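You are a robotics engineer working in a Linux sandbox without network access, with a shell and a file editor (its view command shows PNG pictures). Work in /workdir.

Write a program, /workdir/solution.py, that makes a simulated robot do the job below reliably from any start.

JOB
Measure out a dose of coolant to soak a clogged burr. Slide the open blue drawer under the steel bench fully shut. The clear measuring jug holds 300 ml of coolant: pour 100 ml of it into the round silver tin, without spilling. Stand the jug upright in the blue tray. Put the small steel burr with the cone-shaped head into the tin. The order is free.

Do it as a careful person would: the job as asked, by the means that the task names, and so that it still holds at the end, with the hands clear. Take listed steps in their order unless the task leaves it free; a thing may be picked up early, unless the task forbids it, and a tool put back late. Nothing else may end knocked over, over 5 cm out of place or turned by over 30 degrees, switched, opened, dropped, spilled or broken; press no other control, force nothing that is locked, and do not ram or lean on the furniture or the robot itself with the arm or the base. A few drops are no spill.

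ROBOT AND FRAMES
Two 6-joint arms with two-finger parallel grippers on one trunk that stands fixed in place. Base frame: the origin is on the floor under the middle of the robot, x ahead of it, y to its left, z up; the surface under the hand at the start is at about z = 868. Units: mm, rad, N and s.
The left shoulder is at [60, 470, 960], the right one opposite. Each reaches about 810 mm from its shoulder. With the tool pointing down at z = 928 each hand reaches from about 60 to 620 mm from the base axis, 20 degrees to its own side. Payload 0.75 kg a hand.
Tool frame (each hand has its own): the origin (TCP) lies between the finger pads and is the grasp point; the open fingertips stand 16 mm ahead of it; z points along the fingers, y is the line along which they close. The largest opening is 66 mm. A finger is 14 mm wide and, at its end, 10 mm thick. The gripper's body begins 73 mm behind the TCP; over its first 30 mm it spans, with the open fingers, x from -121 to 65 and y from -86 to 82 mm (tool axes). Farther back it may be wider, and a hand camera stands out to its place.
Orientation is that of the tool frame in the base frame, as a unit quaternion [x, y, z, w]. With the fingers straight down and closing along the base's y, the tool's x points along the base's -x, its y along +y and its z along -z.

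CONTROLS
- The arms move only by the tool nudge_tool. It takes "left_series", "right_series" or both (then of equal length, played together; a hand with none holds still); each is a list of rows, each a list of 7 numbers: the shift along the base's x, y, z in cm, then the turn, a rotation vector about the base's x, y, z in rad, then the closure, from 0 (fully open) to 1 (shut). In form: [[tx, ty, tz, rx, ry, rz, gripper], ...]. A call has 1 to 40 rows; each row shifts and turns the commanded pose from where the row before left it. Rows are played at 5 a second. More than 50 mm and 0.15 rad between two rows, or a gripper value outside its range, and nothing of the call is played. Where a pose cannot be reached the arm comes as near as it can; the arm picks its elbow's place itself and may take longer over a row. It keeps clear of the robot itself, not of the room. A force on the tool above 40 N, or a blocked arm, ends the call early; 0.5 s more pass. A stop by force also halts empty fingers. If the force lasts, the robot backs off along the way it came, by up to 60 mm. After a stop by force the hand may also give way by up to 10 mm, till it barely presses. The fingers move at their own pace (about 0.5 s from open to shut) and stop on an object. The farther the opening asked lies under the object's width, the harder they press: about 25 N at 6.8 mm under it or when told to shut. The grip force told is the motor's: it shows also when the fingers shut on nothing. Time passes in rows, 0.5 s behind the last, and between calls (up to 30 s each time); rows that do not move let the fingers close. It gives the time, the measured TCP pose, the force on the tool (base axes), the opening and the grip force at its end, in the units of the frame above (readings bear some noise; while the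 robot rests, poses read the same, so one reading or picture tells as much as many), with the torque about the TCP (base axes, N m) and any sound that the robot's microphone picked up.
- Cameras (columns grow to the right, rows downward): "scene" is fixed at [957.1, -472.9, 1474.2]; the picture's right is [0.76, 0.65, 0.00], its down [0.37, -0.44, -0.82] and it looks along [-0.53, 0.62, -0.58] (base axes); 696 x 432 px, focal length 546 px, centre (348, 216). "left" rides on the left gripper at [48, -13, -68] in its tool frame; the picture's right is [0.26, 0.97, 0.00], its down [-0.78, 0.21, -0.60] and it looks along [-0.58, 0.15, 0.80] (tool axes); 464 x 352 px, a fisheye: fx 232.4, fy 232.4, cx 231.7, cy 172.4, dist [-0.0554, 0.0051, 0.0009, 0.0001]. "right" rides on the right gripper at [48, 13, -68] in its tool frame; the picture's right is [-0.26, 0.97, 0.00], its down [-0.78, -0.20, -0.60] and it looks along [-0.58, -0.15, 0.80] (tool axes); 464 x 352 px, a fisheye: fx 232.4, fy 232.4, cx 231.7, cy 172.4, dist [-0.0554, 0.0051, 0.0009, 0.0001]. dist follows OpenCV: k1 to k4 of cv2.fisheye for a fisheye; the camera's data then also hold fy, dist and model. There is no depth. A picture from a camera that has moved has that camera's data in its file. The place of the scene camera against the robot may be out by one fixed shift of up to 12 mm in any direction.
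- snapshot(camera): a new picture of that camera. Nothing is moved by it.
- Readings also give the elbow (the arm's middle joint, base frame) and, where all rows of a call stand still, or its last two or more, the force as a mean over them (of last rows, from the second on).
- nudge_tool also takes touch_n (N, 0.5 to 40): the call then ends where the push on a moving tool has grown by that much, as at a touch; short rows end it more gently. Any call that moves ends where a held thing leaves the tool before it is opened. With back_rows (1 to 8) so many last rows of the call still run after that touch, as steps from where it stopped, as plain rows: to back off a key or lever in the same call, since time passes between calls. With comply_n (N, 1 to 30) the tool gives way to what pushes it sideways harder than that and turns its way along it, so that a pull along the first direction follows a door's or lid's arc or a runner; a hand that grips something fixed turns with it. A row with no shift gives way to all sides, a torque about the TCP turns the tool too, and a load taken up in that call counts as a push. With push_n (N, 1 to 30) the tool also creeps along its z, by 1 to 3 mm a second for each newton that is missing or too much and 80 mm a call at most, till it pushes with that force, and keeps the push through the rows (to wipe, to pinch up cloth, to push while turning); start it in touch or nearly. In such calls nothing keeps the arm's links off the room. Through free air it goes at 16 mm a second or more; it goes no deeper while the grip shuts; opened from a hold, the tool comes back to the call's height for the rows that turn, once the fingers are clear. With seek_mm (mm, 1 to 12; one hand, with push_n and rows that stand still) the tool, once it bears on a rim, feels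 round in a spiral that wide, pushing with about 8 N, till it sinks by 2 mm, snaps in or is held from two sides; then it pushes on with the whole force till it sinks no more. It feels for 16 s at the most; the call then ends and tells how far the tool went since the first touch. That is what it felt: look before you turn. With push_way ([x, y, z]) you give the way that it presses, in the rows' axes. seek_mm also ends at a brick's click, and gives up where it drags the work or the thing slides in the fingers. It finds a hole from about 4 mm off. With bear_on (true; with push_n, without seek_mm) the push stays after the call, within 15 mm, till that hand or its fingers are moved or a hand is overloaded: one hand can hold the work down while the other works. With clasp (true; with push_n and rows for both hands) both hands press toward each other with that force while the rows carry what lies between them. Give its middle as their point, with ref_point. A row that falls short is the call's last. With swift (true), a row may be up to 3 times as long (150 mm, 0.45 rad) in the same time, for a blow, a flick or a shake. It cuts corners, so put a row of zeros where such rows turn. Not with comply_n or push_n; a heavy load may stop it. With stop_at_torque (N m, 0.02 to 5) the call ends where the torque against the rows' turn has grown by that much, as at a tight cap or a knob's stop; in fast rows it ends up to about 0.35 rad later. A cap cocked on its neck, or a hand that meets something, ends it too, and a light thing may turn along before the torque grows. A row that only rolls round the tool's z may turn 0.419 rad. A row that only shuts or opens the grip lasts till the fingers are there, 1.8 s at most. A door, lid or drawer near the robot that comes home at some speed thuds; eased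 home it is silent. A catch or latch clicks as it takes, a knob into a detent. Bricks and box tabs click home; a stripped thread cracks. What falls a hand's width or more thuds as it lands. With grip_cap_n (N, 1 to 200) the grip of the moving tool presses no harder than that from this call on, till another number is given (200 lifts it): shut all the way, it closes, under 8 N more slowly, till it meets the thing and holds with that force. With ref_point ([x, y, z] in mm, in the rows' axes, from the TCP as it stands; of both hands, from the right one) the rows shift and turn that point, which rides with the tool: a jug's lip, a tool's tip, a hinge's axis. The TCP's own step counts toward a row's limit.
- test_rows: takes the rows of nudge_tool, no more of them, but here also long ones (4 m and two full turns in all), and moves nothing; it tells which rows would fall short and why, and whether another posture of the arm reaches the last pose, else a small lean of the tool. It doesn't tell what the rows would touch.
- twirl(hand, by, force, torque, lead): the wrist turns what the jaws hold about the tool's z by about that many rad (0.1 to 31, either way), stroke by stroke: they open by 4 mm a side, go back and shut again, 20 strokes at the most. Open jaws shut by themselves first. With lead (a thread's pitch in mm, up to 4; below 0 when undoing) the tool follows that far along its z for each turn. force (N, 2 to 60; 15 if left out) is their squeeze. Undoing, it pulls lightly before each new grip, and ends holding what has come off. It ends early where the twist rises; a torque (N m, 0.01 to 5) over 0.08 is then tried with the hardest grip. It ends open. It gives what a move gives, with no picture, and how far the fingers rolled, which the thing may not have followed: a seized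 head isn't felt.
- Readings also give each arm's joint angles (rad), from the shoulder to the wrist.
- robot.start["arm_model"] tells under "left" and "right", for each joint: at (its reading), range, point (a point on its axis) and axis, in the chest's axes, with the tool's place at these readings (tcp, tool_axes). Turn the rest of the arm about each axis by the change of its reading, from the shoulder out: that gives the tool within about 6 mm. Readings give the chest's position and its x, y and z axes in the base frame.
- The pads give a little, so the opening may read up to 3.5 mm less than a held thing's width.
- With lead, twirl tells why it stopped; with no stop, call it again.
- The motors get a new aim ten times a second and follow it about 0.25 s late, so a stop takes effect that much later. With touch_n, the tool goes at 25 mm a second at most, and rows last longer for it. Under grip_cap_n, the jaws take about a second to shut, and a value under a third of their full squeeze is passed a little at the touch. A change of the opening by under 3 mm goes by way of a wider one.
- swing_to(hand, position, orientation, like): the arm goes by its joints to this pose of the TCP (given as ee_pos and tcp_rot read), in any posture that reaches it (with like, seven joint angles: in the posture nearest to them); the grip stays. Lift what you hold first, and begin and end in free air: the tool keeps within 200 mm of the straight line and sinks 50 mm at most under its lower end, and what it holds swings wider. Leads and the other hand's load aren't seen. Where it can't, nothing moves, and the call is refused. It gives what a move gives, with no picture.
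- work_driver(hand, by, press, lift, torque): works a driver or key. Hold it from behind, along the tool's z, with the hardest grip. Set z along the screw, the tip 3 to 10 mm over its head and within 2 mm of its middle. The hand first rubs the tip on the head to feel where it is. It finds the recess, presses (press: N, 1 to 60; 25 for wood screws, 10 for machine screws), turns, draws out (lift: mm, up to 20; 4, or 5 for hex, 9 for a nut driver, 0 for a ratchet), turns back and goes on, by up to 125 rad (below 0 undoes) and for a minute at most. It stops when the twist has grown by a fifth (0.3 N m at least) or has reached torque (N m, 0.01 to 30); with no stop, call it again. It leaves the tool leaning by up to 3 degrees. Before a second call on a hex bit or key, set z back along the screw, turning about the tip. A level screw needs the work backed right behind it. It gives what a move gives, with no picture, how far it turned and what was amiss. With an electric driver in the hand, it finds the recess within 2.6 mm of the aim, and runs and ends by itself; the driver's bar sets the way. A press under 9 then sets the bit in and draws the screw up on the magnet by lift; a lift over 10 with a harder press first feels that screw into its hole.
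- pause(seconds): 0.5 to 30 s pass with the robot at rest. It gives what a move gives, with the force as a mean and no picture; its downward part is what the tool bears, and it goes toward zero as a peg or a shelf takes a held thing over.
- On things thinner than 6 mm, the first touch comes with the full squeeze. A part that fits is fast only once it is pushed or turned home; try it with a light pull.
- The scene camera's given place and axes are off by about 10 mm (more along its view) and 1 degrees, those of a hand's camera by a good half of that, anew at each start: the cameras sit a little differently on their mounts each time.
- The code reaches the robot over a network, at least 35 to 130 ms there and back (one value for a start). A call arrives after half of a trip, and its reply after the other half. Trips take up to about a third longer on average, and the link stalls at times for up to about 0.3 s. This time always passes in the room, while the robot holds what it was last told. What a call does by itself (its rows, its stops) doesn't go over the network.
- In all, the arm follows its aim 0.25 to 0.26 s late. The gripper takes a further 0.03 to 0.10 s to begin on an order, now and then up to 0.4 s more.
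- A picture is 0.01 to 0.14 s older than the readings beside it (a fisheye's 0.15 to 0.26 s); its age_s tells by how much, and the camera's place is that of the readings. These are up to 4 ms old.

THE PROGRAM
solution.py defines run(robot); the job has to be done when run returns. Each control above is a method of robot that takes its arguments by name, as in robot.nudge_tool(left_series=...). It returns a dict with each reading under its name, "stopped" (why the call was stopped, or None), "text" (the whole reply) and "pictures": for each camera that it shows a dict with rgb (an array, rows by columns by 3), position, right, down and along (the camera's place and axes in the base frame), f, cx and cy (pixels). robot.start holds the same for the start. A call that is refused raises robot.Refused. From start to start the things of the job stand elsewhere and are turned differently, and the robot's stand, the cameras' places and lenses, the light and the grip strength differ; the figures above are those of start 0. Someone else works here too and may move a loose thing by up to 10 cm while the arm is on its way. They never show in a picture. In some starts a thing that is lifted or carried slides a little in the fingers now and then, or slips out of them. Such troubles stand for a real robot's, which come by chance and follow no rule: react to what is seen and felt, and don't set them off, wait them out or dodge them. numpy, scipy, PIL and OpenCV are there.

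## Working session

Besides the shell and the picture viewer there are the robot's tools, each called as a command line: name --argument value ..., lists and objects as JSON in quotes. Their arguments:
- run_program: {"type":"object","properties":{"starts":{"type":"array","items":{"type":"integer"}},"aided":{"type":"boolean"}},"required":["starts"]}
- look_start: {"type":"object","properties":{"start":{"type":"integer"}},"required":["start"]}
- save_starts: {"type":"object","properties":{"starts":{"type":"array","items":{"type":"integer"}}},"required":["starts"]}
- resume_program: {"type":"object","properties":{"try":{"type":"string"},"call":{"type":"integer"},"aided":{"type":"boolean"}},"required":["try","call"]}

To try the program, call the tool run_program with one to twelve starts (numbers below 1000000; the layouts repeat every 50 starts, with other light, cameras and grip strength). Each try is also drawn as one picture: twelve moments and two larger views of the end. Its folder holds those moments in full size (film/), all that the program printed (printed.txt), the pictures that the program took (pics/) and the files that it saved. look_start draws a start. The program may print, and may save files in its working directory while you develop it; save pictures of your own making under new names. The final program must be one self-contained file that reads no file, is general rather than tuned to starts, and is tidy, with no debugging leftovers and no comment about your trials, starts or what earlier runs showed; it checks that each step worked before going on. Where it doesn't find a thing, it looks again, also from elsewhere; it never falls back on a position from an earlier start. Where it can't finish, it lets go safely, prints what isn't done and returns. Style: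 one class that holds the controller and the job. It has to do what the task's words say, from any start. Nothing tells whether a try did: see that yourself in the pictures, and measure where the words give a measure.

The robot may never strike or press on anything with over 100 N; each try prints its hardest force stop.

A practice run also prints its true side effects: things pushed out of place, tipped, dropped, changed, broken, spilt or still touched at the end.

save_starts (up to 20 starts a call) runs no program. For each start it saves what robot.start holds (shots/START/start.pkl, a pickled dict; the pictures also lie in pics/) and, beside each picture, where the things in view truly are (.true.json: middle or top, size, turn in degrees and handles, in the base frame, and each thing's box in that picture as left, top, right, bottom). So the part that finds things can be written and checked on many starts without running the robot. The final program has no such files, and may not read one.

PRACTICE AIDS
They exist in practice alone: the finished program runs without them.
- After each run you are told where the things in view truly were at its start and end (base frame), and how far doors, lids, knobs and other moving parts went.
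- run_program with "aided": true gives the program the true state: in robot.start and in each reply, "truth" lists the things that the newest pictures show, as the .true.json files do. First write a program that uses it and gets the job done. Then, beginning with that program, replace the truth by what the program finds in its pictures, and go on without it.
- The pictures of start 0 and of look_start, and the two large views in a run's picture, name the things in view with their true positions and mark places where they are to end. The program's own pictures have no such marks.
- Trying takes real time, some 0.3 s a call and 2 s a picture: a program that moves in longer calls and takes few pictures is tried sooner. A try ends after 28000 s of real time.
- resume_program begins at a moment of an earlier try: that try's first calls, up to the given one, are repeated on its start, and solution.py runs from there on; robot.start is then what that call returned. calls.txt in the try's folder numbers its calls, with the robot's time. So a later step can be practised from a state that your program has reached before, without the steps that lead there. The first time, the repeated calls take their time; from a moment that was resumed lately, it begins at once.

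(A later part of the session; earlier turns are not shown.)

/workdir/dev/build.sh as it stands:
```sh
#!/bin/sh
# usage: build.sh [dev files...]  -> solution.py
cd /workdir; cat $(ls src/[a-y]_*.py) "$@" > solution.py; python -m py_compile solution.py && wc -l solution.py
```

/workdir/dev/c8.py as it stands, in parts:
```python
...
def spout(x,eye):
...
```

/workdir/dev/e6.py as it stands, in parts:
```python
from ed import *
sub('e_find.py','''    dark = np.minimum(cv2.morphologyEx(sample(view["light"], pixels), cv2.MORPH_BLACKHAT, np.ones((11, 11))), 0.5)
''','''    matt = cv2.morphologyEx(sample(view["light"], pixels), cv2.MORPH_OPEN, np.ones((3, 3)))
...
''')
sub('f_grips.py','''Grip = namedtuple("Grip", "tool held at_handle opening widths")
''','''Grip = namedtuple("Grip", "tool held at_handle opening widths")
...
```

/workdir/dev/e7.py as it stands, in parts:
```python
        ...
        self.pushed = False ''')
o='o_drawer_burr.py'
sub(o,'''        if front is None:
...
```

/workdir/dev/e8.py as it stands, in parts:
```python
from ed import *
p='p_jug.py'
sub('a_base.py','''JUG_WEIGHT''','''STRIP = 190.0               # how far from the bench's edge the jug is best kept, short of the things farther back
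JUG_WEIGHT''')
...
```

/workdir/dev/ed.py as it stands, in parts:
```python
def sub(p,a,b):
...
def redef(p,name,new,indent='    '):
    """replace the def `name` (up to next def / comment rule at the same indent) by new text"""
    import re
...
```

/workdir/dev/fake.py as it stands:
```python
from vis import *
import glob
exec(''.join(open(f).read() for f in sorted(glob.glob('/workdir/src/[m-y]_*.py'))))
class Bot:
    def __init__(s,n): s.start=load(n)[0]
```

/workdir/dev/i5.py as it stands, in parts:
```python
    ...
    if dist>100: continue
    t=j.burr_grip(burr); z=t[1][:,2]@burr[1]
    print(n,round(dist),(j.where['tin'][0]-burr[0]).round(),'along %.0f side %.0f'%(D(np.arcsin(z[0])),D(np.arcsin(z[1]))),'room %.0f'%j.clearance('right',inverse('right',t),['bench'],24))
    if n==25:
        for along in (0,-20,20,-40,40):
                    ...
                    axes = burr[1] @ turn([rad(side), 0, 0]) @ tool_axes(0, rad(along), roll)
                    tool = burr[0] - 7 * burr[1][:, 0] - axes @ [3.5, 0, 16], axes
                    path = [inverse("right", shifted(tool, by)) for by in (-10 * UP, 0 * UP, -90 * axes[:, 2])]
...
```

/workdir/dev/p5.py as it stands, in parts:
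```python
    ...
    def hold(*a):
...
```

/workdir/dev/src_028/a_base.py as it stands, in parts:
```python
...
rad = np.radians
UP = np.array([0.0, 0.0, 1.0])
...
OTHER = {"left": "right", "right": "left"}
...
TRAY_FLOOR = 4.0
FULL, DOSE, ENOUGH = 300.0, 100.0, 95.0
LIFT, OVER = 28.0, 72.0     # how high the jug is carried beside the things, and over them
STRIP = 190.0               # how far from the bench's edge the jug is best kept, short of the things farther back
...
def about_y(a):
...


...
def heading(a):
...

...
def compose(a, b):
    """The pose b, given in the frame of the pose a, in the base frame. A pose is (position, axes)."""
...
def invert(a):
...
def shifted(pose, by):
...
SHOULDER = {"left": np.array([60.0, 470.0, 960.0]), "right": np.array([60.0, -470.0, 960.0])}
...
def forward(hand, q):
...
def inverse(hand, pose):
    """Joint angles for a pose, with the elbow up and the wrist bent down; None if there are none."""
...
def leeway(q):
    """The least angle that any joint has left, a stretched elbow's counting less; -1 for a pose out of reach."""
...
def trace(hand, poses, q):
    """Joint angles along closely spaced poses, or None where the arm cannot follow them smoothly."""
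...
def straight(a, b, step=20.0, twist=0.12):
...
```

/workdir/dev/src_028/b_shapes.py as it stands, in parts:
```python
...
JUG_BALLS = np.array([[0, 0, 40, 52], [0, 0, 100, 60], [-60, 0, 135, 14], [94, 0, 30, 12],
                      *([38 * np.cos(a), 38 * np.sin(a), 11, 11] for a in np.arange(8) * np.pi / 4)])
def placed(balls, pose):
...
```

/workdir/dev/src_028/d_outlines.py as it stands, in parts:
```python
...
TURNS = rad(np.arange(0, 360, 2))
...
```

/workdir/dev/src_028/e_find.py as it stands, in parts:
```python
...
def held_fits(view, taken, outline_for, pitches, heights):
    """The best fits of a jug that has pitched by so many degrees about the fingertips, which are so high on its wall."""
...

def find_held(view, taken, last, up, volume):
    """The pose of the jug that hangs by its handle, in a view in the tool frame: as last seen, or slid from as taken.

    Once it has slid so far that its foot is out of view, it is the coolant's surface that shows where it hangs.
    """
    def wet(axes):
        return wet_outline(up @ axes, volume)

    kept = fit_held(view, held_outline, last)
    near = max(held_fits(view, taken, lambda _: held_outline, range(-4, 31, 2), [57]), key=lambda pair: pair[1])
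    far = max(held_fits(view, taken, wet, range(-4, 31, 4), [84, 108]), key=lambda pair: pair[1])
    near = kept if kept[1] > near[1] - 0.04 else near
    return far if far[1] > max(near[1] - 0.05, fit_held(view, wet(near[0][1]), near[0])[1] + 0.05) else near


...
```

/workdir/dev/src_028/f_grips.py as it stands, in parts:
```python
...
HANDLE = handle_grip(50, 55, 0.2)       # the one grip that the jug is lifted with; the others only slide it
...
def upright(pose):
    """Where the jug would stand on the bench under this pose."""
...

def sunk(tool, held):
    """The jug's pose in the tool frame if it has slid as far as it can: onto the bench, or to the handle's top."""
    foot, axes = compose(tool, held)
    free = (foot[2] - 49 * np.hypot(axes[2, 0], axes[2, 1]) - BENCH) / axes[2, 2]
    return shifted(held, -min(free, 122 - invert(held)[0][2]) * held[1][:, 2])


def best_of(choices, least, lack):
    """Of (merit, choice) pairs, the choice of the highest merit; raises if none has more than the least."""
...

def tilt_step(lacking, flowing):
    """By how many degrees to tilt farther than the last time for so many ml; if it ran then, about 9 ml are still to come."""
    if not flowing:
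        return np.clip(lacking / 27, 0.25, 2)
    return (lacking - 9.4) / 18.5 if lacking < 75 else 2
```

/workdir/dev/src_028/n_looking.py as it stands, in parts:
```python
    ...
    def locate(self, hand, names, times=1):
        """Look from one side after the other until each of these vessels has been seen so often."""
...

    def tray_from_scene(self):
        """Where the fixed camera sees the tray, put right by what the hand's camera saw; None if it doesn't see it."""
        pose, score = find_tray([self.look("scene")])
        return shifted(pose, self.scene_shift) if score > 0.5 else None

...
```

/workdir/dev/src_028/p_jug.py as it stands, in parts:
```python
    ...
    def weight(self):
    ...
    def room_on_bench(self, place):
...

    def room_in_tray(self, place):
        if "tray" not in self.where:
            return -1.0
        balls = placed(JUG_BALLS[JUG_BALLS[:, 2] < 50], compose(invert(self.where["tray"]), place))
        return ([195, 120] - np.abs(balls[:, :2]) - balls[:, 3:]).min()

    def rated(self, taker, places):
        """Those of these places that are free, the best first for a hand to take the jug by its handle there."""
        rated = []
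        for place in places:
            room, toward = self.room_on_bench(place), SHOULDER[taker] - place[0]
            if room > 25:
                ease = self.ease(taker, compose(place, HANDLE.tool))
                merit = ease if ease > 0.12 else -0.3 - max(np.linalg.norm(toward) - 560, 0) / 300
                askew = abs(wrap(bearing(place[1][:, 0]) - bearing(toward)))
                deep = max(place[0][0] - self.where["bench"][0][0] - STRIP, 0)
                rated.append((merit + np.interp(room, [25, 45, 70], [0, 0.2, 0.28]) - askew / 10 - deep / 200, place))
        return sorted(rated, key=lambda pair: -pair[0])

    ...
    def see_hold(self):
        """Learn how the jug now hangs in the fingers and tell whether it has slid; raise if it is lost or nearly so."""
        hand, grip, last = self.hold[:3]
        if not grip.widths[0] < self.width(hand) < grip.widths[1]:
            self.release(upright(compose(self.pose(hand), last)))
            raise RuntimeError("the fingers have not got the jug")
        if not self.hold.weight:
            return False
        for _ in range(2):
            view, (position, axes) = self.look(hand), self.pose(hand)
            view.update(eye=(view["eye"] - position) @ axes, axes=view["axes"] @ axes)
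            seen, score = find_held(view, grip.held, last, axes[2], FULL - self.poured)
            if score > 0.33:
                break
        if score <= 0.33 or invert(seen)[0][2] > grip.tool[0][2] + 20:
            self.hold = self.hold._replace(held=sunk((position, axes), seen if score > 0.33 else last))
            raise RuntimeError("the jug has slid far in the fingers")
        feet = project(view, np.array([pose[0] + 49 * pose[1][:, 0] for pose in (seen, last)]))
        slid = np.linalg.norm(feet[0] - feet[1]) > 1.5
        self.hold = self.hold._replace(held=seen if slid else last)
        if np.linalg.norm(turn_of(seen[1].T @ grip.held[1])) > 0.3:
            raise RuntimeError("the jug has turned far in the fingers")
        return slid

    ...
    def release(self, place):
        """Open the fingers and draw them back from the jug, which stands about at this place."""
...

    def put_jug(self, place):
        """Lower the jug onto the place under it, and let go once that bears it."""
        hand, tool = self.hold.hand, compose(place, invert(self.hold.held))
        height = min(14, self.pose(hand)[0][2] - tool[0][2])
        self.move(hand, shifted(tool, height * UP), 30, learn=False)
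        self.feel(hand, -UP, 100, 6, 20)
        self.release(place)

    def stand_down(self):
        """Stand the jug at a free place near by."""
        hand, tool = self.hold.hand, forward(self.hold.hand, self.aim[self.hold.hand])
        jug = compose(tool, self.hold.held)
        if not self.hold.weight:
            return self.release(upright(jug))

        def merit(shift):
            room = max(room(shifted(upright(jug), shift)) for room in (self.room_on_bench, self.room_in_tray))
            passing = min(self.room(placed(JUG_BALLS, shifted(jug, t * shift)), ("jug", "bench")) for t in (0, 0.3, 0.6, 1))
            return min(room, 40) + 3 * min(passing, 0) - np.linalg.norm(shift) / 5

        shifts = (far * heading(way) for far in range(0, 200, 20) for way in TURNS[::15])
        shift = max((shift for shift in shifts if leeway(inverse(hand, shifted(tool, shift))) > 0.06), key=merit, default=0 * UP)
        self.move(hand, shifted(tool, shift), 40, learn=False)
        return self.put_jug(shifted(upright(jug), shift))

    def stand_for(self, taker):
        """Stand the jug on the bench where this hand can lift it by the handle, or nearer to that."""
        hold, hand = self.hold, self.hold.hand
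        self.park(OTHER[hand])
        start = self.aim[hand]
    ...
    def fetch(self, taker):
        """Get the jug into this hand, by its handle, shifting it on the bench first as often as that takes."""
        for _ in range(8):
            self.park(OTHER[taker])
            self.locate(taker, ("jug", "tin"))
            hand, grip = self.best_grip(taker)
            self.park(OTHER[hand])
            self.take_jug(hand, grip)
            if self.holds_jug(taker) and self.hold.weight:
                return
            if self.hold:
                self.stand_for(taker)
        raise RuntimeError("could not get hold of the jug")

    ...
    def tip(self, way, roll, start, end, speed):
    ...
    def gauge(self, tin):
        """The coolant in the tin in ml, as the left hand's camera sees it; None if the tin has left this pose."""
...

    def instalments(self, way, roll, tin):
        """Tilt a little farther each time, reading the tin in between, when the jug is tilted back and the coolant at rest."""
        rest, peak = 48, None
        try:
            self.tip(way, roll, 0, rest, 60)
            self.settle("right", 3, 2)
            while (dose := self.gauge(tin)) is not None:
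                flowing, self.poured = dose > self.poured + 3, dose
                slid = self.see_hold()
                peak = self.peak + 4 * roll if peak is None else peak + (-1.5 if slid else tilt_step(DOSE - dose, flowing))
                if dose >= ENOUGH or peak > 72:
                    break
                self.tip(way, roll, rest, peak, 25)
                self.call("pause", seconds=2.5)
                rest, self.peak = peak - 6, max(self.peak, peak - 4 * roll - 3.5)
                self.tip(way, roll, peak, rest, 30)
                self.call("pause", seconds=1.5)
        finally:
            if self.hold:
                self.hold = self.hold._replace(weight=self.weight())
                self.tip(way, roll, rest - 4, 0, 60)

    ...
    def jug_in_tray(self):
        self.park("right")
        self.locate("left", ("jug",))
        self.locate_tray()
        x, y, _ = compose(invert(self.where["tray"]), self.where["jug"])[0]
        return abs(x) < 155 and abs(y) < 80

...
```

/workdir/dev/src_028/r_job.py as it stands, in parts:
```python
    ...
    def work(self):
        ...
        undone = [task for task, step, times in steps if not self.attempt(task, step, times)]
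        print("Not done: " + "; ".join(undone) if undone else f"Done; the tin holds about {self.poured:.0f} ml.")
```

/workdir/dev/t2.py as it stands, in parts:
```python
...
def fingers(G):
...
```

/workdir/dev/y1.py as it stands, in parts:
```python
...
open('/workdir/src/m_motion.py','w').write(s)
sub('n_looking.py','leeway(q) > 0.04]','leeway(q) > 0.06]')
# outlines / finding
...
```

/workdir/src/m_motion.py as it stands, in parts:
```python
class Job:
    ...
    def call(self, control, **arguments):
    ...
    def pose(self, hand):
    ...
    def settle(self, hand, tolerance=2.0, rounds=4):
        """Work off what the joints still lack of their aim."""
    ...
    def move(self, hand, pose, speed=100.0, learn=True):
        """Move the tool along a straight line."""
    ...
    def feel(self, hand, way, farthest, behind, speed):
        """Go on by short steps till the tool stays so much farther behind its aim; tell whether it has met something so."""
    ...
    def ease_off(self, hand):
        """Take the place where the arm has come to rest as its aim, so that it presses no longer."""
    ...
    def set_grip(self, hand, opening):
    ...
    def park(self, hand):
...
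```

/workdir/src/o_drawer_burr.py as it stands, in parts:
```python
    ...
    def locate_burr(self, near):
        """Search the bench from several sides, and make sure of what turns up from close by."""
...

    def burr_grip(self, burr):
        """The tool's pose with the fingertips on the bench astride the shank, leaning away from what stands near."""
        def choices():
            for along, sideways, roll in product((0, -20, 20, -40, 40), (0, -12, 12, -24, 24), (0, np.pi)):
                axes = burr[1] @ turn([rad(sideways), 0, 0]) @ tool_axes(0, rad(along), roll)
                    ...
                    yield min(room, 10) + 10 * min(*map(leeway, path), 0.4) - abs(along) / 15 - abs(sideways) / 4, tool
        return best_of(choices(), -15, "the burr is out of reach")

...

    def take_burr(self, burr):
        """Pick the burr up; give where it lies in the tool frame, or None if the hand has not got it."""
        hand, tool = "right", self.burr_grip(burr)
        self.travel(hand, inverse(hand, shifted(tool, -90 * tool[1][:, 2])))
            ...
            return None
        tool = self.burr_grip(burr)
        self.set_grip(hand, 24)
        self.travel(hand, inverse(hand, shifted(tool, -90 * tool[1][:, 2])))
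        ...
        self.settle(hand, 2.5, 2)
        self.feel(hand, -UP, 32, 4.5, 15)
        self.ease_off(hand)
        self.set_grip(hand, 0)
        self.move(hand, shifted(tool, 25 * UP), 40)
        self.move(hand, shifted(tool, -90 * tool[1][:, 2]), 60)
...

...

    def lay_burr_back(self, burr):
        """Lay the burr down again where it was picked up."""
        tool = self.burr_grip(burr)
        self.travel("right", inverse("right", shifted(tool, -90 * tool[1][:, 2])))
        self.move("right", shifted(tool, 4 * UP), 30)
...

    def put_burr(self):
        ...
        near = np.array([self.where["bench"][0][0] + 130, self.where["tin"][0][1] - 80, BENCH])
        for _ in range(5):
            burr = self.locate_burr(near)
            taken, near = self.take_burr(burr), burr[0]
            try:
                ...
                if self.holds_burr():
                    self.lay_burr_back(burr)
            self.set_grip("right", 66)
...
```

```bash
cd /workdir/dev; cat > e_tmp.py <<'E'
from ed import *
sub('e_find.py','''    far = max(held_fits(view, taken, wet, range(-4, 31, 4), [84, 108]), key=lambda pair: pair[1])
''','''    far = max((pair for pair in held_fits(view, taken, wet, range(-4, 31, 4), [88, 110]) if slid_far(pair[0], taken)),
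              key=lambda pair: pair[1], default=(None, 0))
''')
sub('e_find.py','''def find_held(view''','''def slid_far(held, taken):
    return invert(held)[0][2] > invert(taken)[0][2] + 22


def find_held(view''')
sub('p_jug.py','invert(seen)[0][2] > grip.tool[0][2] + 20','slid_far(seen, grip.held)')
sub('f_grips.py','''def sunk(''','''def leaning(place, tilt):
    """The jug's pose when it stands tilted on the edge under its spout."""
    axes = place[1] @ about_y(-tilt)
    return place[0] + (axes - place[1]) @ [49, 0, 0], axes


def sunk(''')
redef('p_jug.py','put_jug','''
    def put_jug(self, place):
        """Lower the jug onto the place under it, as upright as the arm's reach allows, and let go once that bears it."""
        hand, now = self.hold.hand, forward(self.hold.hand, self.aim[self.hold.hand])
        for tilt in rad(np.arange(0, 31, 5)):
            tool = compose(leaning(place, tilt), invert(self.hold.held))
            over = shifted(tool, min(14, self.pose(hand)[0][2] - tool[0][2]) * UP)
            if trace(hand, straight(now, over) + straight(over, shifted(tool, -30 * UP)), self.aim[hand]):
                self.move(hand, over, 30, learn=False)
                break
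        self.feel(hand, -UP, 140, 6, 20)
        self.release(place)
''')
redef('p_jug.py','stand_down','''
    def stand_down(self):
        """Stand the jug at a free place near by."""
        hand, tool = self.hold.hand, forward(self.hold.hand, self.aim[self.hold.hand])
        jug = compose(tool, self.hold.held)
        if not self.hold.weight:
            return self.release(upright(jug))

        def merit(shift):
            place = shifted(upright(jug), shift)
            room = max(min(self.room_on_bench(place), 40) - self.too_deep(place) / 3, min(self.room_in_tray(place), 40))
            passing = min(self.room(placed(JUG_BALLS, shifted(jug, t * shift)), ("jug", "bench")) for t in (0, 0.3, 0.6, 1))
            spare = min(leeway(inverse(hand, pose)) for pose in (shifted(tool, shift), compose(place, HANDLE.tool)))
            return room + 3 * min(passing, 0) + 400 * min(spare, 0.06) - np.linalg.norm(shift) / 5

        shifts = sorted((far * heading(way) for far in range(0, 200, 20) for way in TURNS[::15]), key=merit, reverse=True)
        shift = next((shift for shift in shifts if trace(hand, straight(tool, shifted(tool, shift)), self.aim[hand])), 0 * UP)
        if shift.any():
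            self.move(hand, shifted(tool, shift), 40, learn=False)
        return self.put_jug(shifted(upright(jug), shift))
''')
sub('p_jug.py','''    def room_in_tray(''','''    def too_deep(self, place):
        return max(place[0][0] - self.where["bench"][0][0] - STRIP, 0)

    def room_in_tray(''')
sub('p_jug.py','''                deep = max(place[0][0] - self.where["bench"][0][0] - STRIP, 0)
                rated.append((merit + np.interp(room, [25, 45, 70], [0, 0.2, 0.28]) - askew / 10 - deep / 200, place))
''','''                merit += np.interp(room, [25, 45, 70], [0, 0.2, 0.28]) - askew / 10 - self.too_deep(place) / 200
                rated.append((merit, place))
''')
sub('n_looking.py','''    def tray_from_scene(''','''    def locate_for(self, hand, names):
        """Locate the jug and so on with this hand, or with the other if the jug stood far from this one."""
        if "jug" in self.where and np.linalg.norm(self.where["jug"][0] - SHOULDER[hand]) > 850:
            hand = OTHER[hand]
        self.park(OTHER[hand])
        self.locate(hand, names)

    def tray_from_scene(''')
sub('p_jug.py','''            self.park(OTHER[taker])
            self.locate(taker, ("jug", "tin"))
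''','''            self.locate_for(taker, ("jug", "tin"))
''')
sub('p_jug.py','''        self.park("right")
        self.locate("left", ("jug",))
''','''        self.locate_for("left", ("jug",))
''')
redef('p_jug.py','instalments','''
    def instalment(self, way, roll, rest, peak):
        """Tilt the jug by short steps and let it run a while; break off, and tell so, as soon as it slides in the fingers."""
        for tilt in np.arange(peak, rest + 1.5, -2)[::-1]:
            self.tip(way, roll, rest, tilt, 25)
            if self.see_hold():
                return tilt, True
            rest = tilt
        self.call("pause", seconds=1.8)
        return rest, False

    def instalments(self, way, roll, tin):
        """Tilt a little farther each time, reading the tin in between, when the jug is tilted back and the coolant at rest."""
        rest, peak, slid = 48, None, False
        try:
            self.tip(way, roll, 0, rest, 60)
            self.settle("right", 3, 2)
            for _ in range(20):
                dose = self.gauge(tin)
                if dose is None:
                    return
                gain, self.poured = dose - self.poured, dose
                slid |= self.see_hold()
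                peak = self.peak + 4 * roll if peak is None else peak + (-1.5 if slid else tilt_step(DOSE - dose, gain))
                if dose >= ENOUGH or peak > 72:
                    return
                top, slid = self.instalment(way, roll, min(rest, peak - 2), peak)
                rest, self.peak = top - 6, max(self.peak, top - 4 * roll - 3.5)
                self.tip(way, roll, top, rest, 30)
                self.call("pause", seconds=1.5)
        finally:
            if self.hold:
                self.hold = self.hold._replace(weight=self.weight())
                self.tip(way, roll, rest - 4, 0, 60)
''')
redef('f_grips.py','tilt_step','''
def tilt_step(lacking, gain):
    """By how many degrees to tilt farther than the last time for so many ml; a share of what ran then is still to come."""
    if gain < 3:
        return np.clip(lacking / 27, 0.25, 2)
    return (lacking - 3 - 0.2 * gain) / 18 if lacking < 75 else 2
''',indent='')
sub('a_base.py','FULL, DOSE, ENOUGH = 300.0, 100.0, 95.0','FULL, DOSE, ENOUGH, TOO_MUCH = 300.0, 100.0, 95.0, 115.0')
sub('r_job.py','''        print("Not done''','''        if self.poured > TOO_MUCH:
            undone.append(f"keep to the dose, as the tin holds about {self.poured:.0f} ml")
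        print("Not done''')
# burr
sub('o_drawer_burr.py','''    def burr_grip(self, burr):
        """The tool's pose with the fingertips on the bench astride the shank, leaning away from what stands near."""''','''    def burr_grip(self, burr, bite):
        """The tool's pose with the fingertips on the bench astride the burr, so far along it, leaning away from what stands near."""''')
sub('o_drawer_burr.py','(0, -12, 12, -24, 24)','(0, -8, 8, -14, 14)')
sub('o_drawer_burr.py','burr[0] - 7 * burr[1][:, 0]','burr[0] + bite * burr[1][:, 0]')
sub('o_drawer_burr.py','''best_of(choices(), -15,''','''best_of(choices(), -25,''')
sub('o_drawer_burr.py','''    def take_burr(self, burr):''','''    def take_burr(self, burr, bite):''')
sub('o_drawer_burr.py','''"right", self.burr_grip(burr)''','''"right", self.burr_grip(burr, bite)''')
sub('o_drawer_burr.py','''        tool = self.burr_grip(burr)
        self.set_grip(hand, 24)''','''        tool = self.burr_grip(burr, bite)
        self.set_grip(hand, 24)''')
sub('o_drawer_burr.py','''        self.feel(hand, -UP, 32, 4.5, 15)
        self.ease_off(hand)
        self.set_grip(hand, 0)
''','''        for opening in (13, 0) if abs(tool[1][2, 1]) > 0.1 else (0,):       # the lower of two leaning fingers lands first
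            self.feel(hand, -UP, 32, 4.5, 15)
            self.ease_off(hand)
            self.set_grip(hand, opening)
''')
sub('o_drawer_burr.py','''    def lay_burr_back(self, burr):
        """Lay the burr down again where it was picked up."""
        tool = self.burr_grip(burr)
''','''    def lay_burr_back(self, tool):
        """Lay the burr down again, with the tool posed as it was to pick it up."""
''')
sub('o_drawer_burr.py','''        for _ in range(5):
            burr = self.locate_burr(near)
            taken, near = self.take_burr(burr), burr[0]''','''        for bite in (-7, -7, 2, -12, 2):
            burr = self.locate_burr(near)
            taken, near = self.take_burr(burr, bite), burr[0]''')
sub('o_drawer_burr.py','self.lay_burr_back(burr)','self.lay_burr_back(self.burr_grip(burr, bite))')
E
python e_tmp.py && sed -i 's/j.burr_grip(burr)/j.burr_grip(burr,-7)/; s/if n==25:/if n==99:/' i5.py && python i5.py; tail -12 ../src/f_grips.py
```

```text
1 99 [-50.  86.   0.] along 0 side 0 room 21
3 91 [39. 82.  0.] along -20 side 0 room 15
4 87 [56. 66.  0.] along -20 side 0 room 16
5 93 [-46.  81.   0.] along 0 side 0 room 15
7 79 [29. 74.  0.] along -40 side 0 room 11
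8 83 [26. 79.  0.] along -20 side -8 room 10
11 88 [32. 82.  0.] along -20 side 0 room 10
13 87 [42. 76.  0.] along -20 side 0 room 12
20 84 [35. 76.  0.] along -20 side -8 room 12
22 89 [-23.  86.   0.] along 0 side 0 room 9
24 80 [ 7. 80.  0.] along -20 side -13 room 9
25 70 [ 2. 70.  0.] along -20 side -13 room -2
26 93 [24. 90.  0.] along -20 side 0 room 13
27 96 [96.  9.  0.] along 0 side 0 room 23
33 91 [-21.  89.   0.] along 0 side 0 room 10
34 94 [-16.  93.   0.] along 0 side 0 room 13
36 92 [ 6. 92.  0.] along -20 side 0 room 9
38 97 [97.  2.  0.] along 0 side 0 room 25
    """The jug's pose, tilted by so many degrees toward a way and rolled about its axis, with its lip over the tin."""
    axes = about_z(way + np.pi) @ about_y(-rad(tilt)) @ about_z(-roll)
    height = max(88, LIFT + 144.5 * np.cos(rad(tilt)) - 0.22 * tilt)
    lip = tin - (6 + 0.8 * max(60 - tilt, 0)) * heading(way) + height * UP
    return lip - axes @ [-68, -20 * roll, 144.5], axes


def tilt_step(lacking, gain):
    """By how many degrees to tilt farther than the last time for so many ml; a share of what ran then is still to come."""
    if gain < 3:
        return np.clip(lacking / 27, 0.25, 2)
    return (lacking - 3 - 0.2 * gain) / 18 if lacking < 75 else 2
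```

```bash
cd /workdir/dev; timeout 300 python g5.py 22 25 3 && ./build.sh dbg.py p5.py 2>/dev/null; cd /workdir; dev/build.sh dev/dbg.py dev/p5.py; python -c "import solution"; wc -l solution.py; cp -r src dev/src_029
```

```text
22 L62h~ 9.4/85 ~(110,-50,168) R50h 12.0/66 >(109,-334,-83) H4 b12.1 POUR 70/4 q61 >(110,10,180) H5 b11.8 L50h 11.6/69 >(250,316,151) H7 b11.5 room61 5s/1
25 R45r~ 9.1/67 ~(110,-79,-168) R50h 10.3/99 >(106,-351,-96) H8 b11.6 POUR 60/4 q60 >(110,10,180) H4 b11.9 L50h 11.6/69 >(166,292,140) H8 b11.5 room68 5s/2
3 R55r~ 10.0/62 ~(139,-140,-180) R50h 10.2/98 >(121,-436,-106) H8 b10.1 POUR 60/4 q59 >(110,10,180) H9 b11.8 L50h 11.6/69 >(270,243,-169) H6 b11.5 room61 5s/1
1766 solution.py
1854 solution.py
1854 solution.py
```

run_program --starts '[22,25,30,31,34,35,38,39,107,74,58,70]' --aided true

```text
start 22: the program ran to its end; ended at 647 s after 407 calls; force stops 0; side effects: job card was pushed out of place; picture: runs/029_start22/film.png
truly, at the start (base frame, mm): left bench drawer middle [491.0, 200.0, 780.0], slid to 60.0 (shut 0.0, open 360.0); measuring jug middle [534.0, -29.0, 952.0], turned 150.0 degrees; offcut tin middle [490.0, -214.0, 905.0], turned -179.0 degrees; raw tray top [650.0, 316.0, 884.0], turned 121.0 degrees; cone burr middle [513.0, -300.0, 885.0], turned -90.0 degrees; hex key middle [440.0, 70.0, 751.0], turned -90.0 degrees
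truly, at the end (base frame, mm): left bench drawer middle [551.0, 200.0, 780.0], slid to -0.0 (shut 0.0, open 360.0); measuring jug middle [650.0, 327.0, 956.0], turned 143.0 degrees; offcut tin middle [555.0, -244.0, 905.0], turned -174.0 degrees; raw tray top [653.0, 319.0, 884.0], turned 122.0 degrees; blue parts tray middle [653.0, 319.0, 900.0], turned 122.0 degrees
truly, parts that move: left bench drawer slides from 0 (shut) to 360 (open) mm: 60 at the start, -0 to 60 on the way, -0 at the end; right bench drawer slides from 0 (shut) to 360 (open) mm: 0 at the start, 0 to 0 on the way, 0 at the end; near spindle switch turns from 0 (shut) to 80 (open) degrees: 0 at the start, 0 to 0 on the way, 0 at the end; bleed button slides from 0 (shut) to 4 (open) mm: -0 at the start, -0 to -0 on the way, -0 at the end; main air valve turns from 0 (shut) to 90 (open) degrees: 0 at the start, 0 to 0 on the way, 0 at the end
Trouble in trying to stand the jug in the tray: there is no free way for the jug
Trouble in trying to stand the jug in the tray: the jug has slid far in the fingers
Done; the tin holds about 99 ml.
369 trace lines; calls 407 pics 127 real 1682 s

start 25: the program ran to its end; ended at 522 s after 322 calls; force stops 0; side effects: none; picture: runs/029_start25/film.png
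truly, at the start (base frame, mm): left bench drawer middle [491.0, 200.0, 780.0], slid to 60.0 (shut 0.0, open 360.0); measuring jug middle [489.0, -60.0, 952.0], turned 155.0 degrees; offcut tin middle [515.0, -230.0, 905.0], turned 170.0 degrees; raw tray top [566.0, 292.0, 884.0], turned 130.0 degrees; cone burr middle [513.0, -300.0, 885.0], turned -90.0 degrees; hex key middle [440.0, 70.0, 751.0], turned -90.0 degrees; blue parts tray middle [566.0, 292.0, 900.0], turned 130.0 degrees
truly, at the end (base frame, mm): left bench drawer middle [551.0, 200.0, 780.0], slid to -0.0 (shut 0.0, open 360.0); measuring jug middle [570.0, 281.0, 956.0], turned 143.0 degrees; offcut tin middle [516.0, -230.0, 905.0], turned 171.0 degrees; raw tray top [566.0, 292.0, 884.0], turned 130.0 degrees; blue parts tray middle [566.0, 292.0, 900.0], turned 130.0 degrees
truly, parts that move: left bench drawer slides from 0 (shut) to 360 (open) mm: 60 at the start, -0 to 60 on the way, -0 at the end; right bench drawer slides from 0 (shut) to 360 (open) mm: 0 at the start, 0 to 0 on the way, 0 at the end
Done; the tin holds about 98 ml.
286 trace lines; calls 322 pics 100 real 1454 s

start 30: the program ran to its end; ended at 544 s after 343 calls; force stops 0; side effects: none; picture: runs/029_start30/film.png
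truly, at the start (base frame, mm): left bench drawer middle [441.0, 200.0, 780.0], slid to 60.0 (shut 0.0, open 360.0); measuring jug middle [533.0, -46.0, 952.0], turned 136.0 degrees; offcut tin middle [558.0, -230.0, 905.0], turned 9.0 degrees; raw tray top [561.0, 399.0, 884.0], turned 155.0 degrees; cone burr middle [463.0, -300.0, 885.0], turned -90.0 degrees; hex key middle [390.0, 70.0, 751.0], turned -90.0 degrees
truly, at the end (base frame, mm): left bench drawer middle [501.0, 200.0, 780.0], slid to -0.0 (shut 0.0, open 360.0); measuring jug middle [552.0, 407.0, 956.0], turned 156.0 degrees; offcut tin middle [558.0, -230.0, 905.0], turned 9.0 degrees; raw tray top [561.0, 399.0, 884.0], turned 155.0 degrees; blue parts tray middle [561.0, 399.0, 900.0], turned 155.0 degrees; plug gauge middle [670.0, -475.0, 887.0], turned -70.0 degrees
truly, parts that move: left bench drawer slides from 0 (shut) to 360 (open) mm: 60 at the start, -0 to 60 on the way, -0 at the end; right bench drawer slides from 0 (shut) to 360 (open) mm: 0 at the start, 0 to 0 on the way, 0 at the end; near spindle switch turns from 0 (shut) to 80 (open) degrees: 0 at the start, 0 to 0 on the way, 0 at the end
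Done; the tin holds about 98 ml.
300 trace lines; calls 343 pics 115 real 1600 s

start 31: the program ran to its end; ended at 520 s after 332 calls; force stops 0; side effects: none; picture: runs/029_start31/film.png
truly, at the start (base frame, mm): left bench drawer middle [441.0, 200.0, 780.0], slid to 60.0 (shut 0.0, open 360.0); measuring jug middle [475.0, -27.0, 952.0], turned 22.0 degrees; offcut tin middle [528.0, -203.0, 905.0], turned 165.0 degrees; raw tray top [660.0, 340.0, 884.0], turned 81.0 degrees; cone burr middle [463.0, -300.0, 885.0], turned -90.0 degrees; hex key middle [390.0, 70.0, 751.0], turned -90.0 degrees
truly, at the end (base frame, mm): left bench drawer middle [501.0, 200.0, 780.0], slid to -0.0 (shut 0.0, open 360.0); measuring jug middle [651.0, 264.0, 956.0], turned 110.0 degrees; offcut tin middle [528.0, -203.0, 905.0], turned 165.0 degrees; raw tray top [660.0, 340.0, 884.0], turned 81.0 degrees; plug gauge middle [670.0, -475.0, 887.0], turned -70.0 degrees; blue parts tray middle [660.0, 340.0, 900.0], turned 81.0 degrees; right bench drawer middle [500.0, -660.0, 780.0], slid to 0.0 (shut 0.0, open 360.0)
truly, parts that move: left bench drawer slides from 0 (shut) to 360 (open) mm: 60 at the start, -0 to 60 on the way, -0 at the end; right bench drawer slides from 0 (shut) to 360 (open) mm: 0 at the start, 0 to 0 on the way, 0 at the end; bleed button slides from 0 (shut) to 4 (open) mm: -0 at the start, -0 to -0 on the way, -0 at the end; pressure knob turns from 0 (shut) to 160 (open) degrees: 120 at the start, 120 to 120 on the way, 120 at the end; main air valve turns from 0 (shut) to 90 (open) degrees: 0 at the start, 0 to 0 on the way, 0 at the end
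Done; the tin holds about 100 ml.
294 trace lines; calls 332 pics 109 real 1538 s

start 34: the program ran to its end; ended at 552 s after 372 calls; force stops 0; side effects: none; picture: runs/029_start34/film.png
truly, at the start (base frame, mm): left bench drawer middle [441.0, 100.0, 780.0], slid to 60.0 (shut 0.0, open 360.0); measuring jug middle [500.0, -151.0, 952.0], turned 9.0 degrees; offcut tin middle [447.0, -307.0, 905.0], turned 74.0 degrees; raw tray top [643.0, 234.0, 884.0], turned -5.0 degrees; cone burr middle [463.0, -400.0, 885.0], turned -90.0 degrees; hex key middle [390.0, -30.0, 751.0], turned -90.0 degrees
truly, at the end (base frame, mm): left bench drawer middle [501.0, 100.0, 780.0], slid to -0.0 (shut 0.0, open 360.0); measuring jug middle [610.0, 202.0, 956.0], turned 173.0 degrees; offcut tin middle [447.0, -307.0, 905.0], turned 74.0 degrees; raw tray top [643.0, 234.0, 884.0], turned -5.0 degrees
truly, parts that move: left bench drawer slides from 0 (shut) to 360 (open) mm: 60 at the start, -0 to 60 on the way, -0 at the end; right bench drawer slides from 0 (shut) to 360 (open) mm: 0 at the start, 0 to 0 on the way, 0 at the end; near spindle switch turns from 0 (shut) to 80 (open) degrees: 0 at the start, 0 to 0 on the way, 0 at the end; bleed button slides from 0 (shut) to 4 (open) mm: -0 at the start, -0 to -0 on the way, -0 at the end; main air valve turns from 0 (shut) to 90 (open) degrees: 0 at the start, 0 to 0 on the way, 0 at the end
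Trouble in trying to stand the jug in the tray: there is no free way for the jug
Done; the tin holds about 102 ml.
335 trace lines; calls 372 pics 112 real 1543 s

start 35: the program ran to its end; ended at 581 s after 363 calls; force stops 0; side effects: none; picture: runs/029_start35/film.png
truly, at the start (base frame, mm): left bench drawer middle [441.0, 150.0, 780.0], slid to 60.0 (shut 0.0, open 360.0); measuring jug middle [528.0, -104.0, 952.0], turned -178.0 degrees; offcut tin middle [510.0, -250.0, 905.0], turned -90.0 degrees; raw tray top [585.0, 252.0, 884.0], turned -111.0 degrees; cone burr middle [463.0, -350.0, 885.0], turned -90.0 degrees; hex key middle [390.0, 20.0, 751.0], turned -90.0 degrees; blue parts tray middle [585.0, 252.0, 900.0], turned -111.0 degrees; index card middle [665.0, -270.0, 881.0], turned -96.0 degrees
truly, at the end (base frame, mm): left bench drawer middle [501.0, 150.0, 780.0], slid to -0.0 (shut 0.0, open 360.0); measuring jug middle [563.0, 191.0, 956.0], turned 100.0 degrees; offcut tin middle [547.0, -299.0, 905.0], turned -91.0 degrees; raw tray top [585.0, 252.0, 884.0], turned -111.0 degrees; blue parts tray middle [585.0, 252.0, 900.0], turned -111.0 degrees; plug gauge middle [670.0, -525.0, 887.0], turned -70.0 degrees
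truly, parts that move: left bench drawer slides from 0 (shut) to 360 (open) mm: 60 at the start, -0 to 60 on the way, -0 at the end; right bench drawer slides from 0 (shut) to 360 (open) mm: 0 at the start, 0 to 0 on the way, 0 at the end; near spindle switch turns from 0 (shut) to 80 (open) degrees: 0 at the start, 0 to 0 on the way, 0 at the end; bleed button slides from 0 (shut) to 4 (open) mm: -0 at the start, -0 to -0 on the way, -0 at the end
Trouble in trying to put the burr into the tin: could not find the burr
Trouble in trying to put the burr into the tin: could not find the burr
Trouble in trying to put the burr into the tin: could not find the burr
Not done: put the burr into the tin
298 trace lines; calls 363 pics 129 real 1470 s

start 38: the program ran to its end; ended at 506 s after 321 calls; force stops 0; side effects: none; picture: runs/029_start38/film.png
truly, at the start (base frame, mm): left bench drawer middle [441.0, 200.0, 780.0], slid to 60.0 (shut 0.0, open 360.0); measuring jug middle [484.0, -54.0, 952.0], turned 5.0 degrees; offcut tin middle [560.0, -298.0, 905.0], turned 16.0 degrees; raw tray top [593.0, 285.0, 884.0], turned 1.0 degrees; cone burr middle [463.0, -300.0, 885.0], turned -90.0 degrees; hex key middle [390.0, 70.0, 751.0], turned -90.0 degrees; blue parts tray middle [593.0, 285.0, 900.0], turned 1.0 degrees
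truly, at the end (base frame, mm): left bench drawer middle [501.0, 200.0, 780.0], slid to -0.0 (shut 0.0, open 360.0); measuring jug middle [591.0, 278.0, 956.0], turned -147.0 degrees; offcut tin middle [560.0, -298.0, 905.0], turned 16.0 degrees; raw tray top [593.0, 285.0, 884.0], turned 1.0 degrees; blue parts tray middle [593.0, 285.0, 900.0], turned 1.0 degrees; plug gauge middle [670.0, -475.0, 887.0], turned -70.0 degrees
truly, parts that move: left bench drawer slides from 0 (shut) to 360 (open) mm: 60 at the start, -0 to 60 on the way, -0 at the end; right bench drawer slides from 0 (shut) to 360 (open) mm: 0 at the start, 0 to 0 on the way, 0 at the end; near spindle switch turns from 0 (shut) to 80 (open) degrees: 0 at the start, 0 to 0 on the way, 0 at the end; far spindle switch turns from 0 (shut) to 80 (open) degrees: 0 at the start, 0 to 0 on the way, 0 at the end; bleed button slides from 0 (shut) to 4 (open) mm: -0 at the start, -0 to -0 on the way, -0 at the end
Done; the tin holds about 97 ml.
288 trace lines; calls 321 pics 102 real 1470 s

start 39: the program ran to its end; ended at 515 s after 322 calls; force stops 0; side effects: none; picture: runs/029_start39/film.png
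truly, at the start (base frame, mm): left bench drawer middle [441.0, 150.0, 780.0], slid to 60.0 (shut 0.0, open 360.0); measuring jug middle [452.0, -30.0, 952.0], turned 71.0 degrees; offcut tin middle [569.0, -337.0, 905.0], turned 4.0 degrees; raw tray top [636.0, 256.0, 884.0], turned -173.0 degrees; cone burr middle [463.0, -350.0, 885.0], turned -90.0 degrees; hex key middle [390.0, 20.0, 751.0], turned -90.0 degrees; index card middle [665.0, -270.0, 881.0], turned -96.0 degrees
truly, at the end (base frame, mm): left bench drawer middle [501.0, 150.0, 780.0], slid to -0.0 (shut 0.0, open 360.0); measuring jug middle [631.0, 255.0, 956.0], turned 177.0 degrees; offcut tin middle [576.0, -244.0, 905.0], turned 0.0 degrees; raw tray top [636.0, 256.0, 884.0], turned -173.0 degrees; plug gauge middle [670.0, -525.0, 887.0], turned -70.0 degrees; blue parts tray middle [636.0, 256.0, 900.0], turned -173.0 degrees
truly, parts that move: left bench drawer slides from 0 (shut) to 360 (open) mm: 60 at the start, -0 to 60 on the way, -0 at the end; right bench drawer slides from 0 (shut) to 360 (open) mm: 0 at the start, 0 to 0 on the way, 0 at the end; near spindle switch turns from 0 (shut) to 80 (open) degrees: 0 at the start, 0 to 0 on the way, 0 at the end; bleed button slides from 0 (shut) to 4 (open) mm: -0 at the start, -0 to -0 on the way, -0 at the end; main air valve turns from 0 (shut) to 90 (open) degrees: 0 at the start, 0 to 0 on the way, 0 at the end; pressure knob turns from 0 (shut) to 160 (open) degrees: 120 at the start, 120 to 120 on the way, 120 at the end
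Done; the tin holds about 100 ml.
283 trace lines; calls 322 pics 101 real 1421 s

start 107: the program ran to its end; ended at 645 s after 408 calls; force stops 0; side effects: job card was pushed out of place; picture: runs/029_start107/film.png
truly, at the start (base frame, mm): left bench drawer middle [441.0, 200.0, 780.0], slid to 60.0 (shut 0.0, open 360.0); measuring jug middle [564.0, -36.0, 952.0], turned -167.0 degrees; offcut tin middle [492.0, -226.0, 905.0], turned -5.0 degrees; raw tray top [584.0, 293.0, 884.0], turned -87.0 degrees; cone burr middle [463.0, -300.0, 885.0], turned -90.0 degrees; hex key middle [390.0, 70.0, 751.0], turned -90.0 degrees; blue parts tray middle [584.0, 293.0, 900.0], turned -87.0 degrees
truly, at the end (base frame, mm): left bench drawer middle [501.0, 200.0, 780.0], slid to -0.0 (shut 0.0, open 360.0); measuring jug middle [596.0, 247.0, 956.0], turned 113.0 degrees; offcut tin middle [492.0, -226.0, 905.0], turned -5.0 degrees; raw tray top [584.0, 293.0, 884.0], turned -87.0 degrees; blue parts tray middle [584.0, 293.0, 900.0], turned -87.0 degrees; plug gauge middle [670.0, -475.0, 887.0], turned -70.0 degrees
truly, parts that move: left bench drawer slides from 0 (shut) to 360 (open) mm: 60 at the start, -0 to 60 on the way, -0 at the end; right bench drawer slides from 0 (shut) to 360 (open) mm: 0 at the start, 0 to 0 on the way, 0 at the end; near spindle switch turns from 0 (shut) to 80 (open) degrees: 0 at the start, 0 to 0 on the way, 0 at the end; bleed button slides from 0 (shut) to 4 (open) mm: -0 at the start, -0 to -0 on the way, -0 at the end; main air valve turns from 0 (shut) to 90 (open) degrees: 0 at the start, 0 to 0 on the way, 0 at the end; pressure knob turns from 0 (shut) to 160 (open)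 degrees: 120 at the start, 120 to 120 on the way, 120 at the end
Trouble in trying to pour the dose: the jug has slid far in the fingers
Trouble in trying to stand the jug in the tray: the jug has turned far in the fingers
Trouble in trying to stand the jug in the tray: the jug has slid far in the fingers
Done; the tin holds about 104 ml.
385 trace lines; calls 408 pics 126 real 1751 s

start 74: the program ran to its end; ended at 569 s after 356 calls; force stops 0; side effects: none; picture: runs/029_start74/film.png
truly, at the start (base frame, mm): left bench drawer middle [491.0, 200.0, 780.0], slid to 60.0 (shut 0.0, open 360.0); measuring jug middle [653.0, -55.0, 952.0], turned -85.0 degrees; offcut tin middle [520.0, -220.0, 905.0], turned 3.0 degrees; raw tray top [718.0, 283.0, 884.0], turned -93.0 degrees; cone burr middle [513.0, -300.0, 885.0], turned -90.0 degrees; hex key middle [440.0, 70.0, 751.0], turned -90.0 degrees
truly, at the end (base frame, mm): left bench drawer middle [551.0, 200.0, 780.0], slid to -0.0 (shut 0.0, open 360.0); measuring jug middle [721.0, 292.0, 956.0], turned 137.0 degrees; offcut tin middle [521.0, -220.0, 905.0], turned 3.0 degrees; raw tray top [718.0, 283.0, 884.0], turned -93.0 degrees
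truly, parts that move: left bench drawer slides from 0 (shut) to 360 (open) mm: 60 at the start, -0 to 60 on the way, -0 at the end; right bench drawer slides from 0 (shut) to 360 (open) mm: 0 at the start, 0 to 0 on the way, 0 at the end; bleed button slides from 0 (shut) to 4 (open) mm: -0 at the start, -0 to -0 on the way, -0 at the end; pressure knob turns from 0 (shut) to 160 (open) degrees: 120 at the start, 120 to 120 on the way, 120 at the end; main air valve turns from 0 (shut) to 90 (open) degrees: 0 at the start, 0 to 0 on the way, 0 at the end
Done; the tin holds about 100 ml.
310 trace lines; calls 356 pics 123 real 1585 s

start 58: the program ran to its end; ended at 514 s after 335 calls; force stops 0; side effects: none; picture: runs/029_start58/film.png
truly, at the start (base frame, mm): left bench drawer middle [491.0, 200.0, 780.0], slid to 60.0 (shut 0.0, open 360.0); measuring jug middle [539.0, -49.0, 952.0], turned -15.0 degrees; offcut tin middle [539.0, -221.0, 905.0], turned 82.0 degrees; raw tray top [688.0, 347.0, 884.0], turned -174.0 degrees; hex key middle [440.0, 70.0, 751.0], turned -90.0 degrees
truly, at the end (base frame, mm): left bench drawer middle [551.0, 200.0, 780.0], slid to -0.0 (shut 0.0, open 360.0); measuring jug middle [687.0, 346.0, 956.0], turned -155.0 degrees; offcut tin middle [539.0, -221.0, 905.0], turned 81.0 degrees; raw tray top [688.0, 347.0, 884.0], turned -174.0 degrees
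truly, parts that move: left bench drawer slides from 0 (shut) to 360 (open) mm: 60 at the start, -0 to 60 on the way, -0 at the end; right bench drawer slides from 0 (shut) to 360 (open) mm: 0 at the start, 0 to 0 on the way, 0 at the end; bleed button slides from 0 (shut) to 4 (open) mm: -0 at the start, -0 to -0 on the way, -0 at the end; pressure knob turns from 0 (shut) to 160 (open) degrees: 120 at the start, 120 to 120 on the way, 120 at the end; main air valve turns from 0 (shut) to 90 (open) degrees: 0 at the start, 0 to 0 on the way, 0 at the end
Done; the tin holds about 97 ml.
293 trace lines; calls 335 pics 106 real 1505 s

start 70: the program ran to its end; ended at 441 s after 310 calls; force stops 0; side effects: none; picture: runs/029_start70/film.png
truly, at the start (base frame, mm): left bench drawer middle [491.0, 200.0, 780.0], slid to 60.0 (shut 0.0, open 360.0); measuring jug middle [485.0, -60.0, 952.0], turned -97.0 degrees; offcut tin middle [548.0, -224.0, 905.0], turned 9.0 degrees; raw tray top [655.0, 312.0, 884.0], turned 95.0 degrees; cone burr middle [513.0, -300.0, 885.0], turned -90.0 degrees; hex key middle [440.0, 70.0, 751.0], turned -90.0 degrees
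truly, at the end (base frame, mm): left bench drawer middle [551.0, 200.0, 780.0], slid to -0.0 (shut 0.0, open 360.0); measuring jug middle [663.0, 243.0, 956.0], turned 127.0 degrees; offcut tin middle [548.0, -224.0, 905.0], turned 9.0 degrees; raw tray top [655.0, 312.0, 884.0], turned 95.0 degrees; blue parts tray middle [655.0, 312.0, 900.0], turned 95.0 degrees
truly, parts that move: left bench drawer slides from 0 (shut) to 360 (open) mm: 60 at the start, -0 to 60 on the way, -0 at the end; right bench drawer slides from 0 (shut) to 360 (open) mm: 0 at the start, 0 to 0 on the way, 0 at the end; bleed button slides from 0 (shut) to 4 (open) mm: -0 at the start, -0 to -0 on the way, -0 at the end; main air valve turns from 0 (shut) to 90 (open) degrees: 0 at the start, 0 to 0 on the way, 0 at the end
Done; the tin holds about 101 ml.
269 trace lines; calls 310 pics 109 real 1411 s
```

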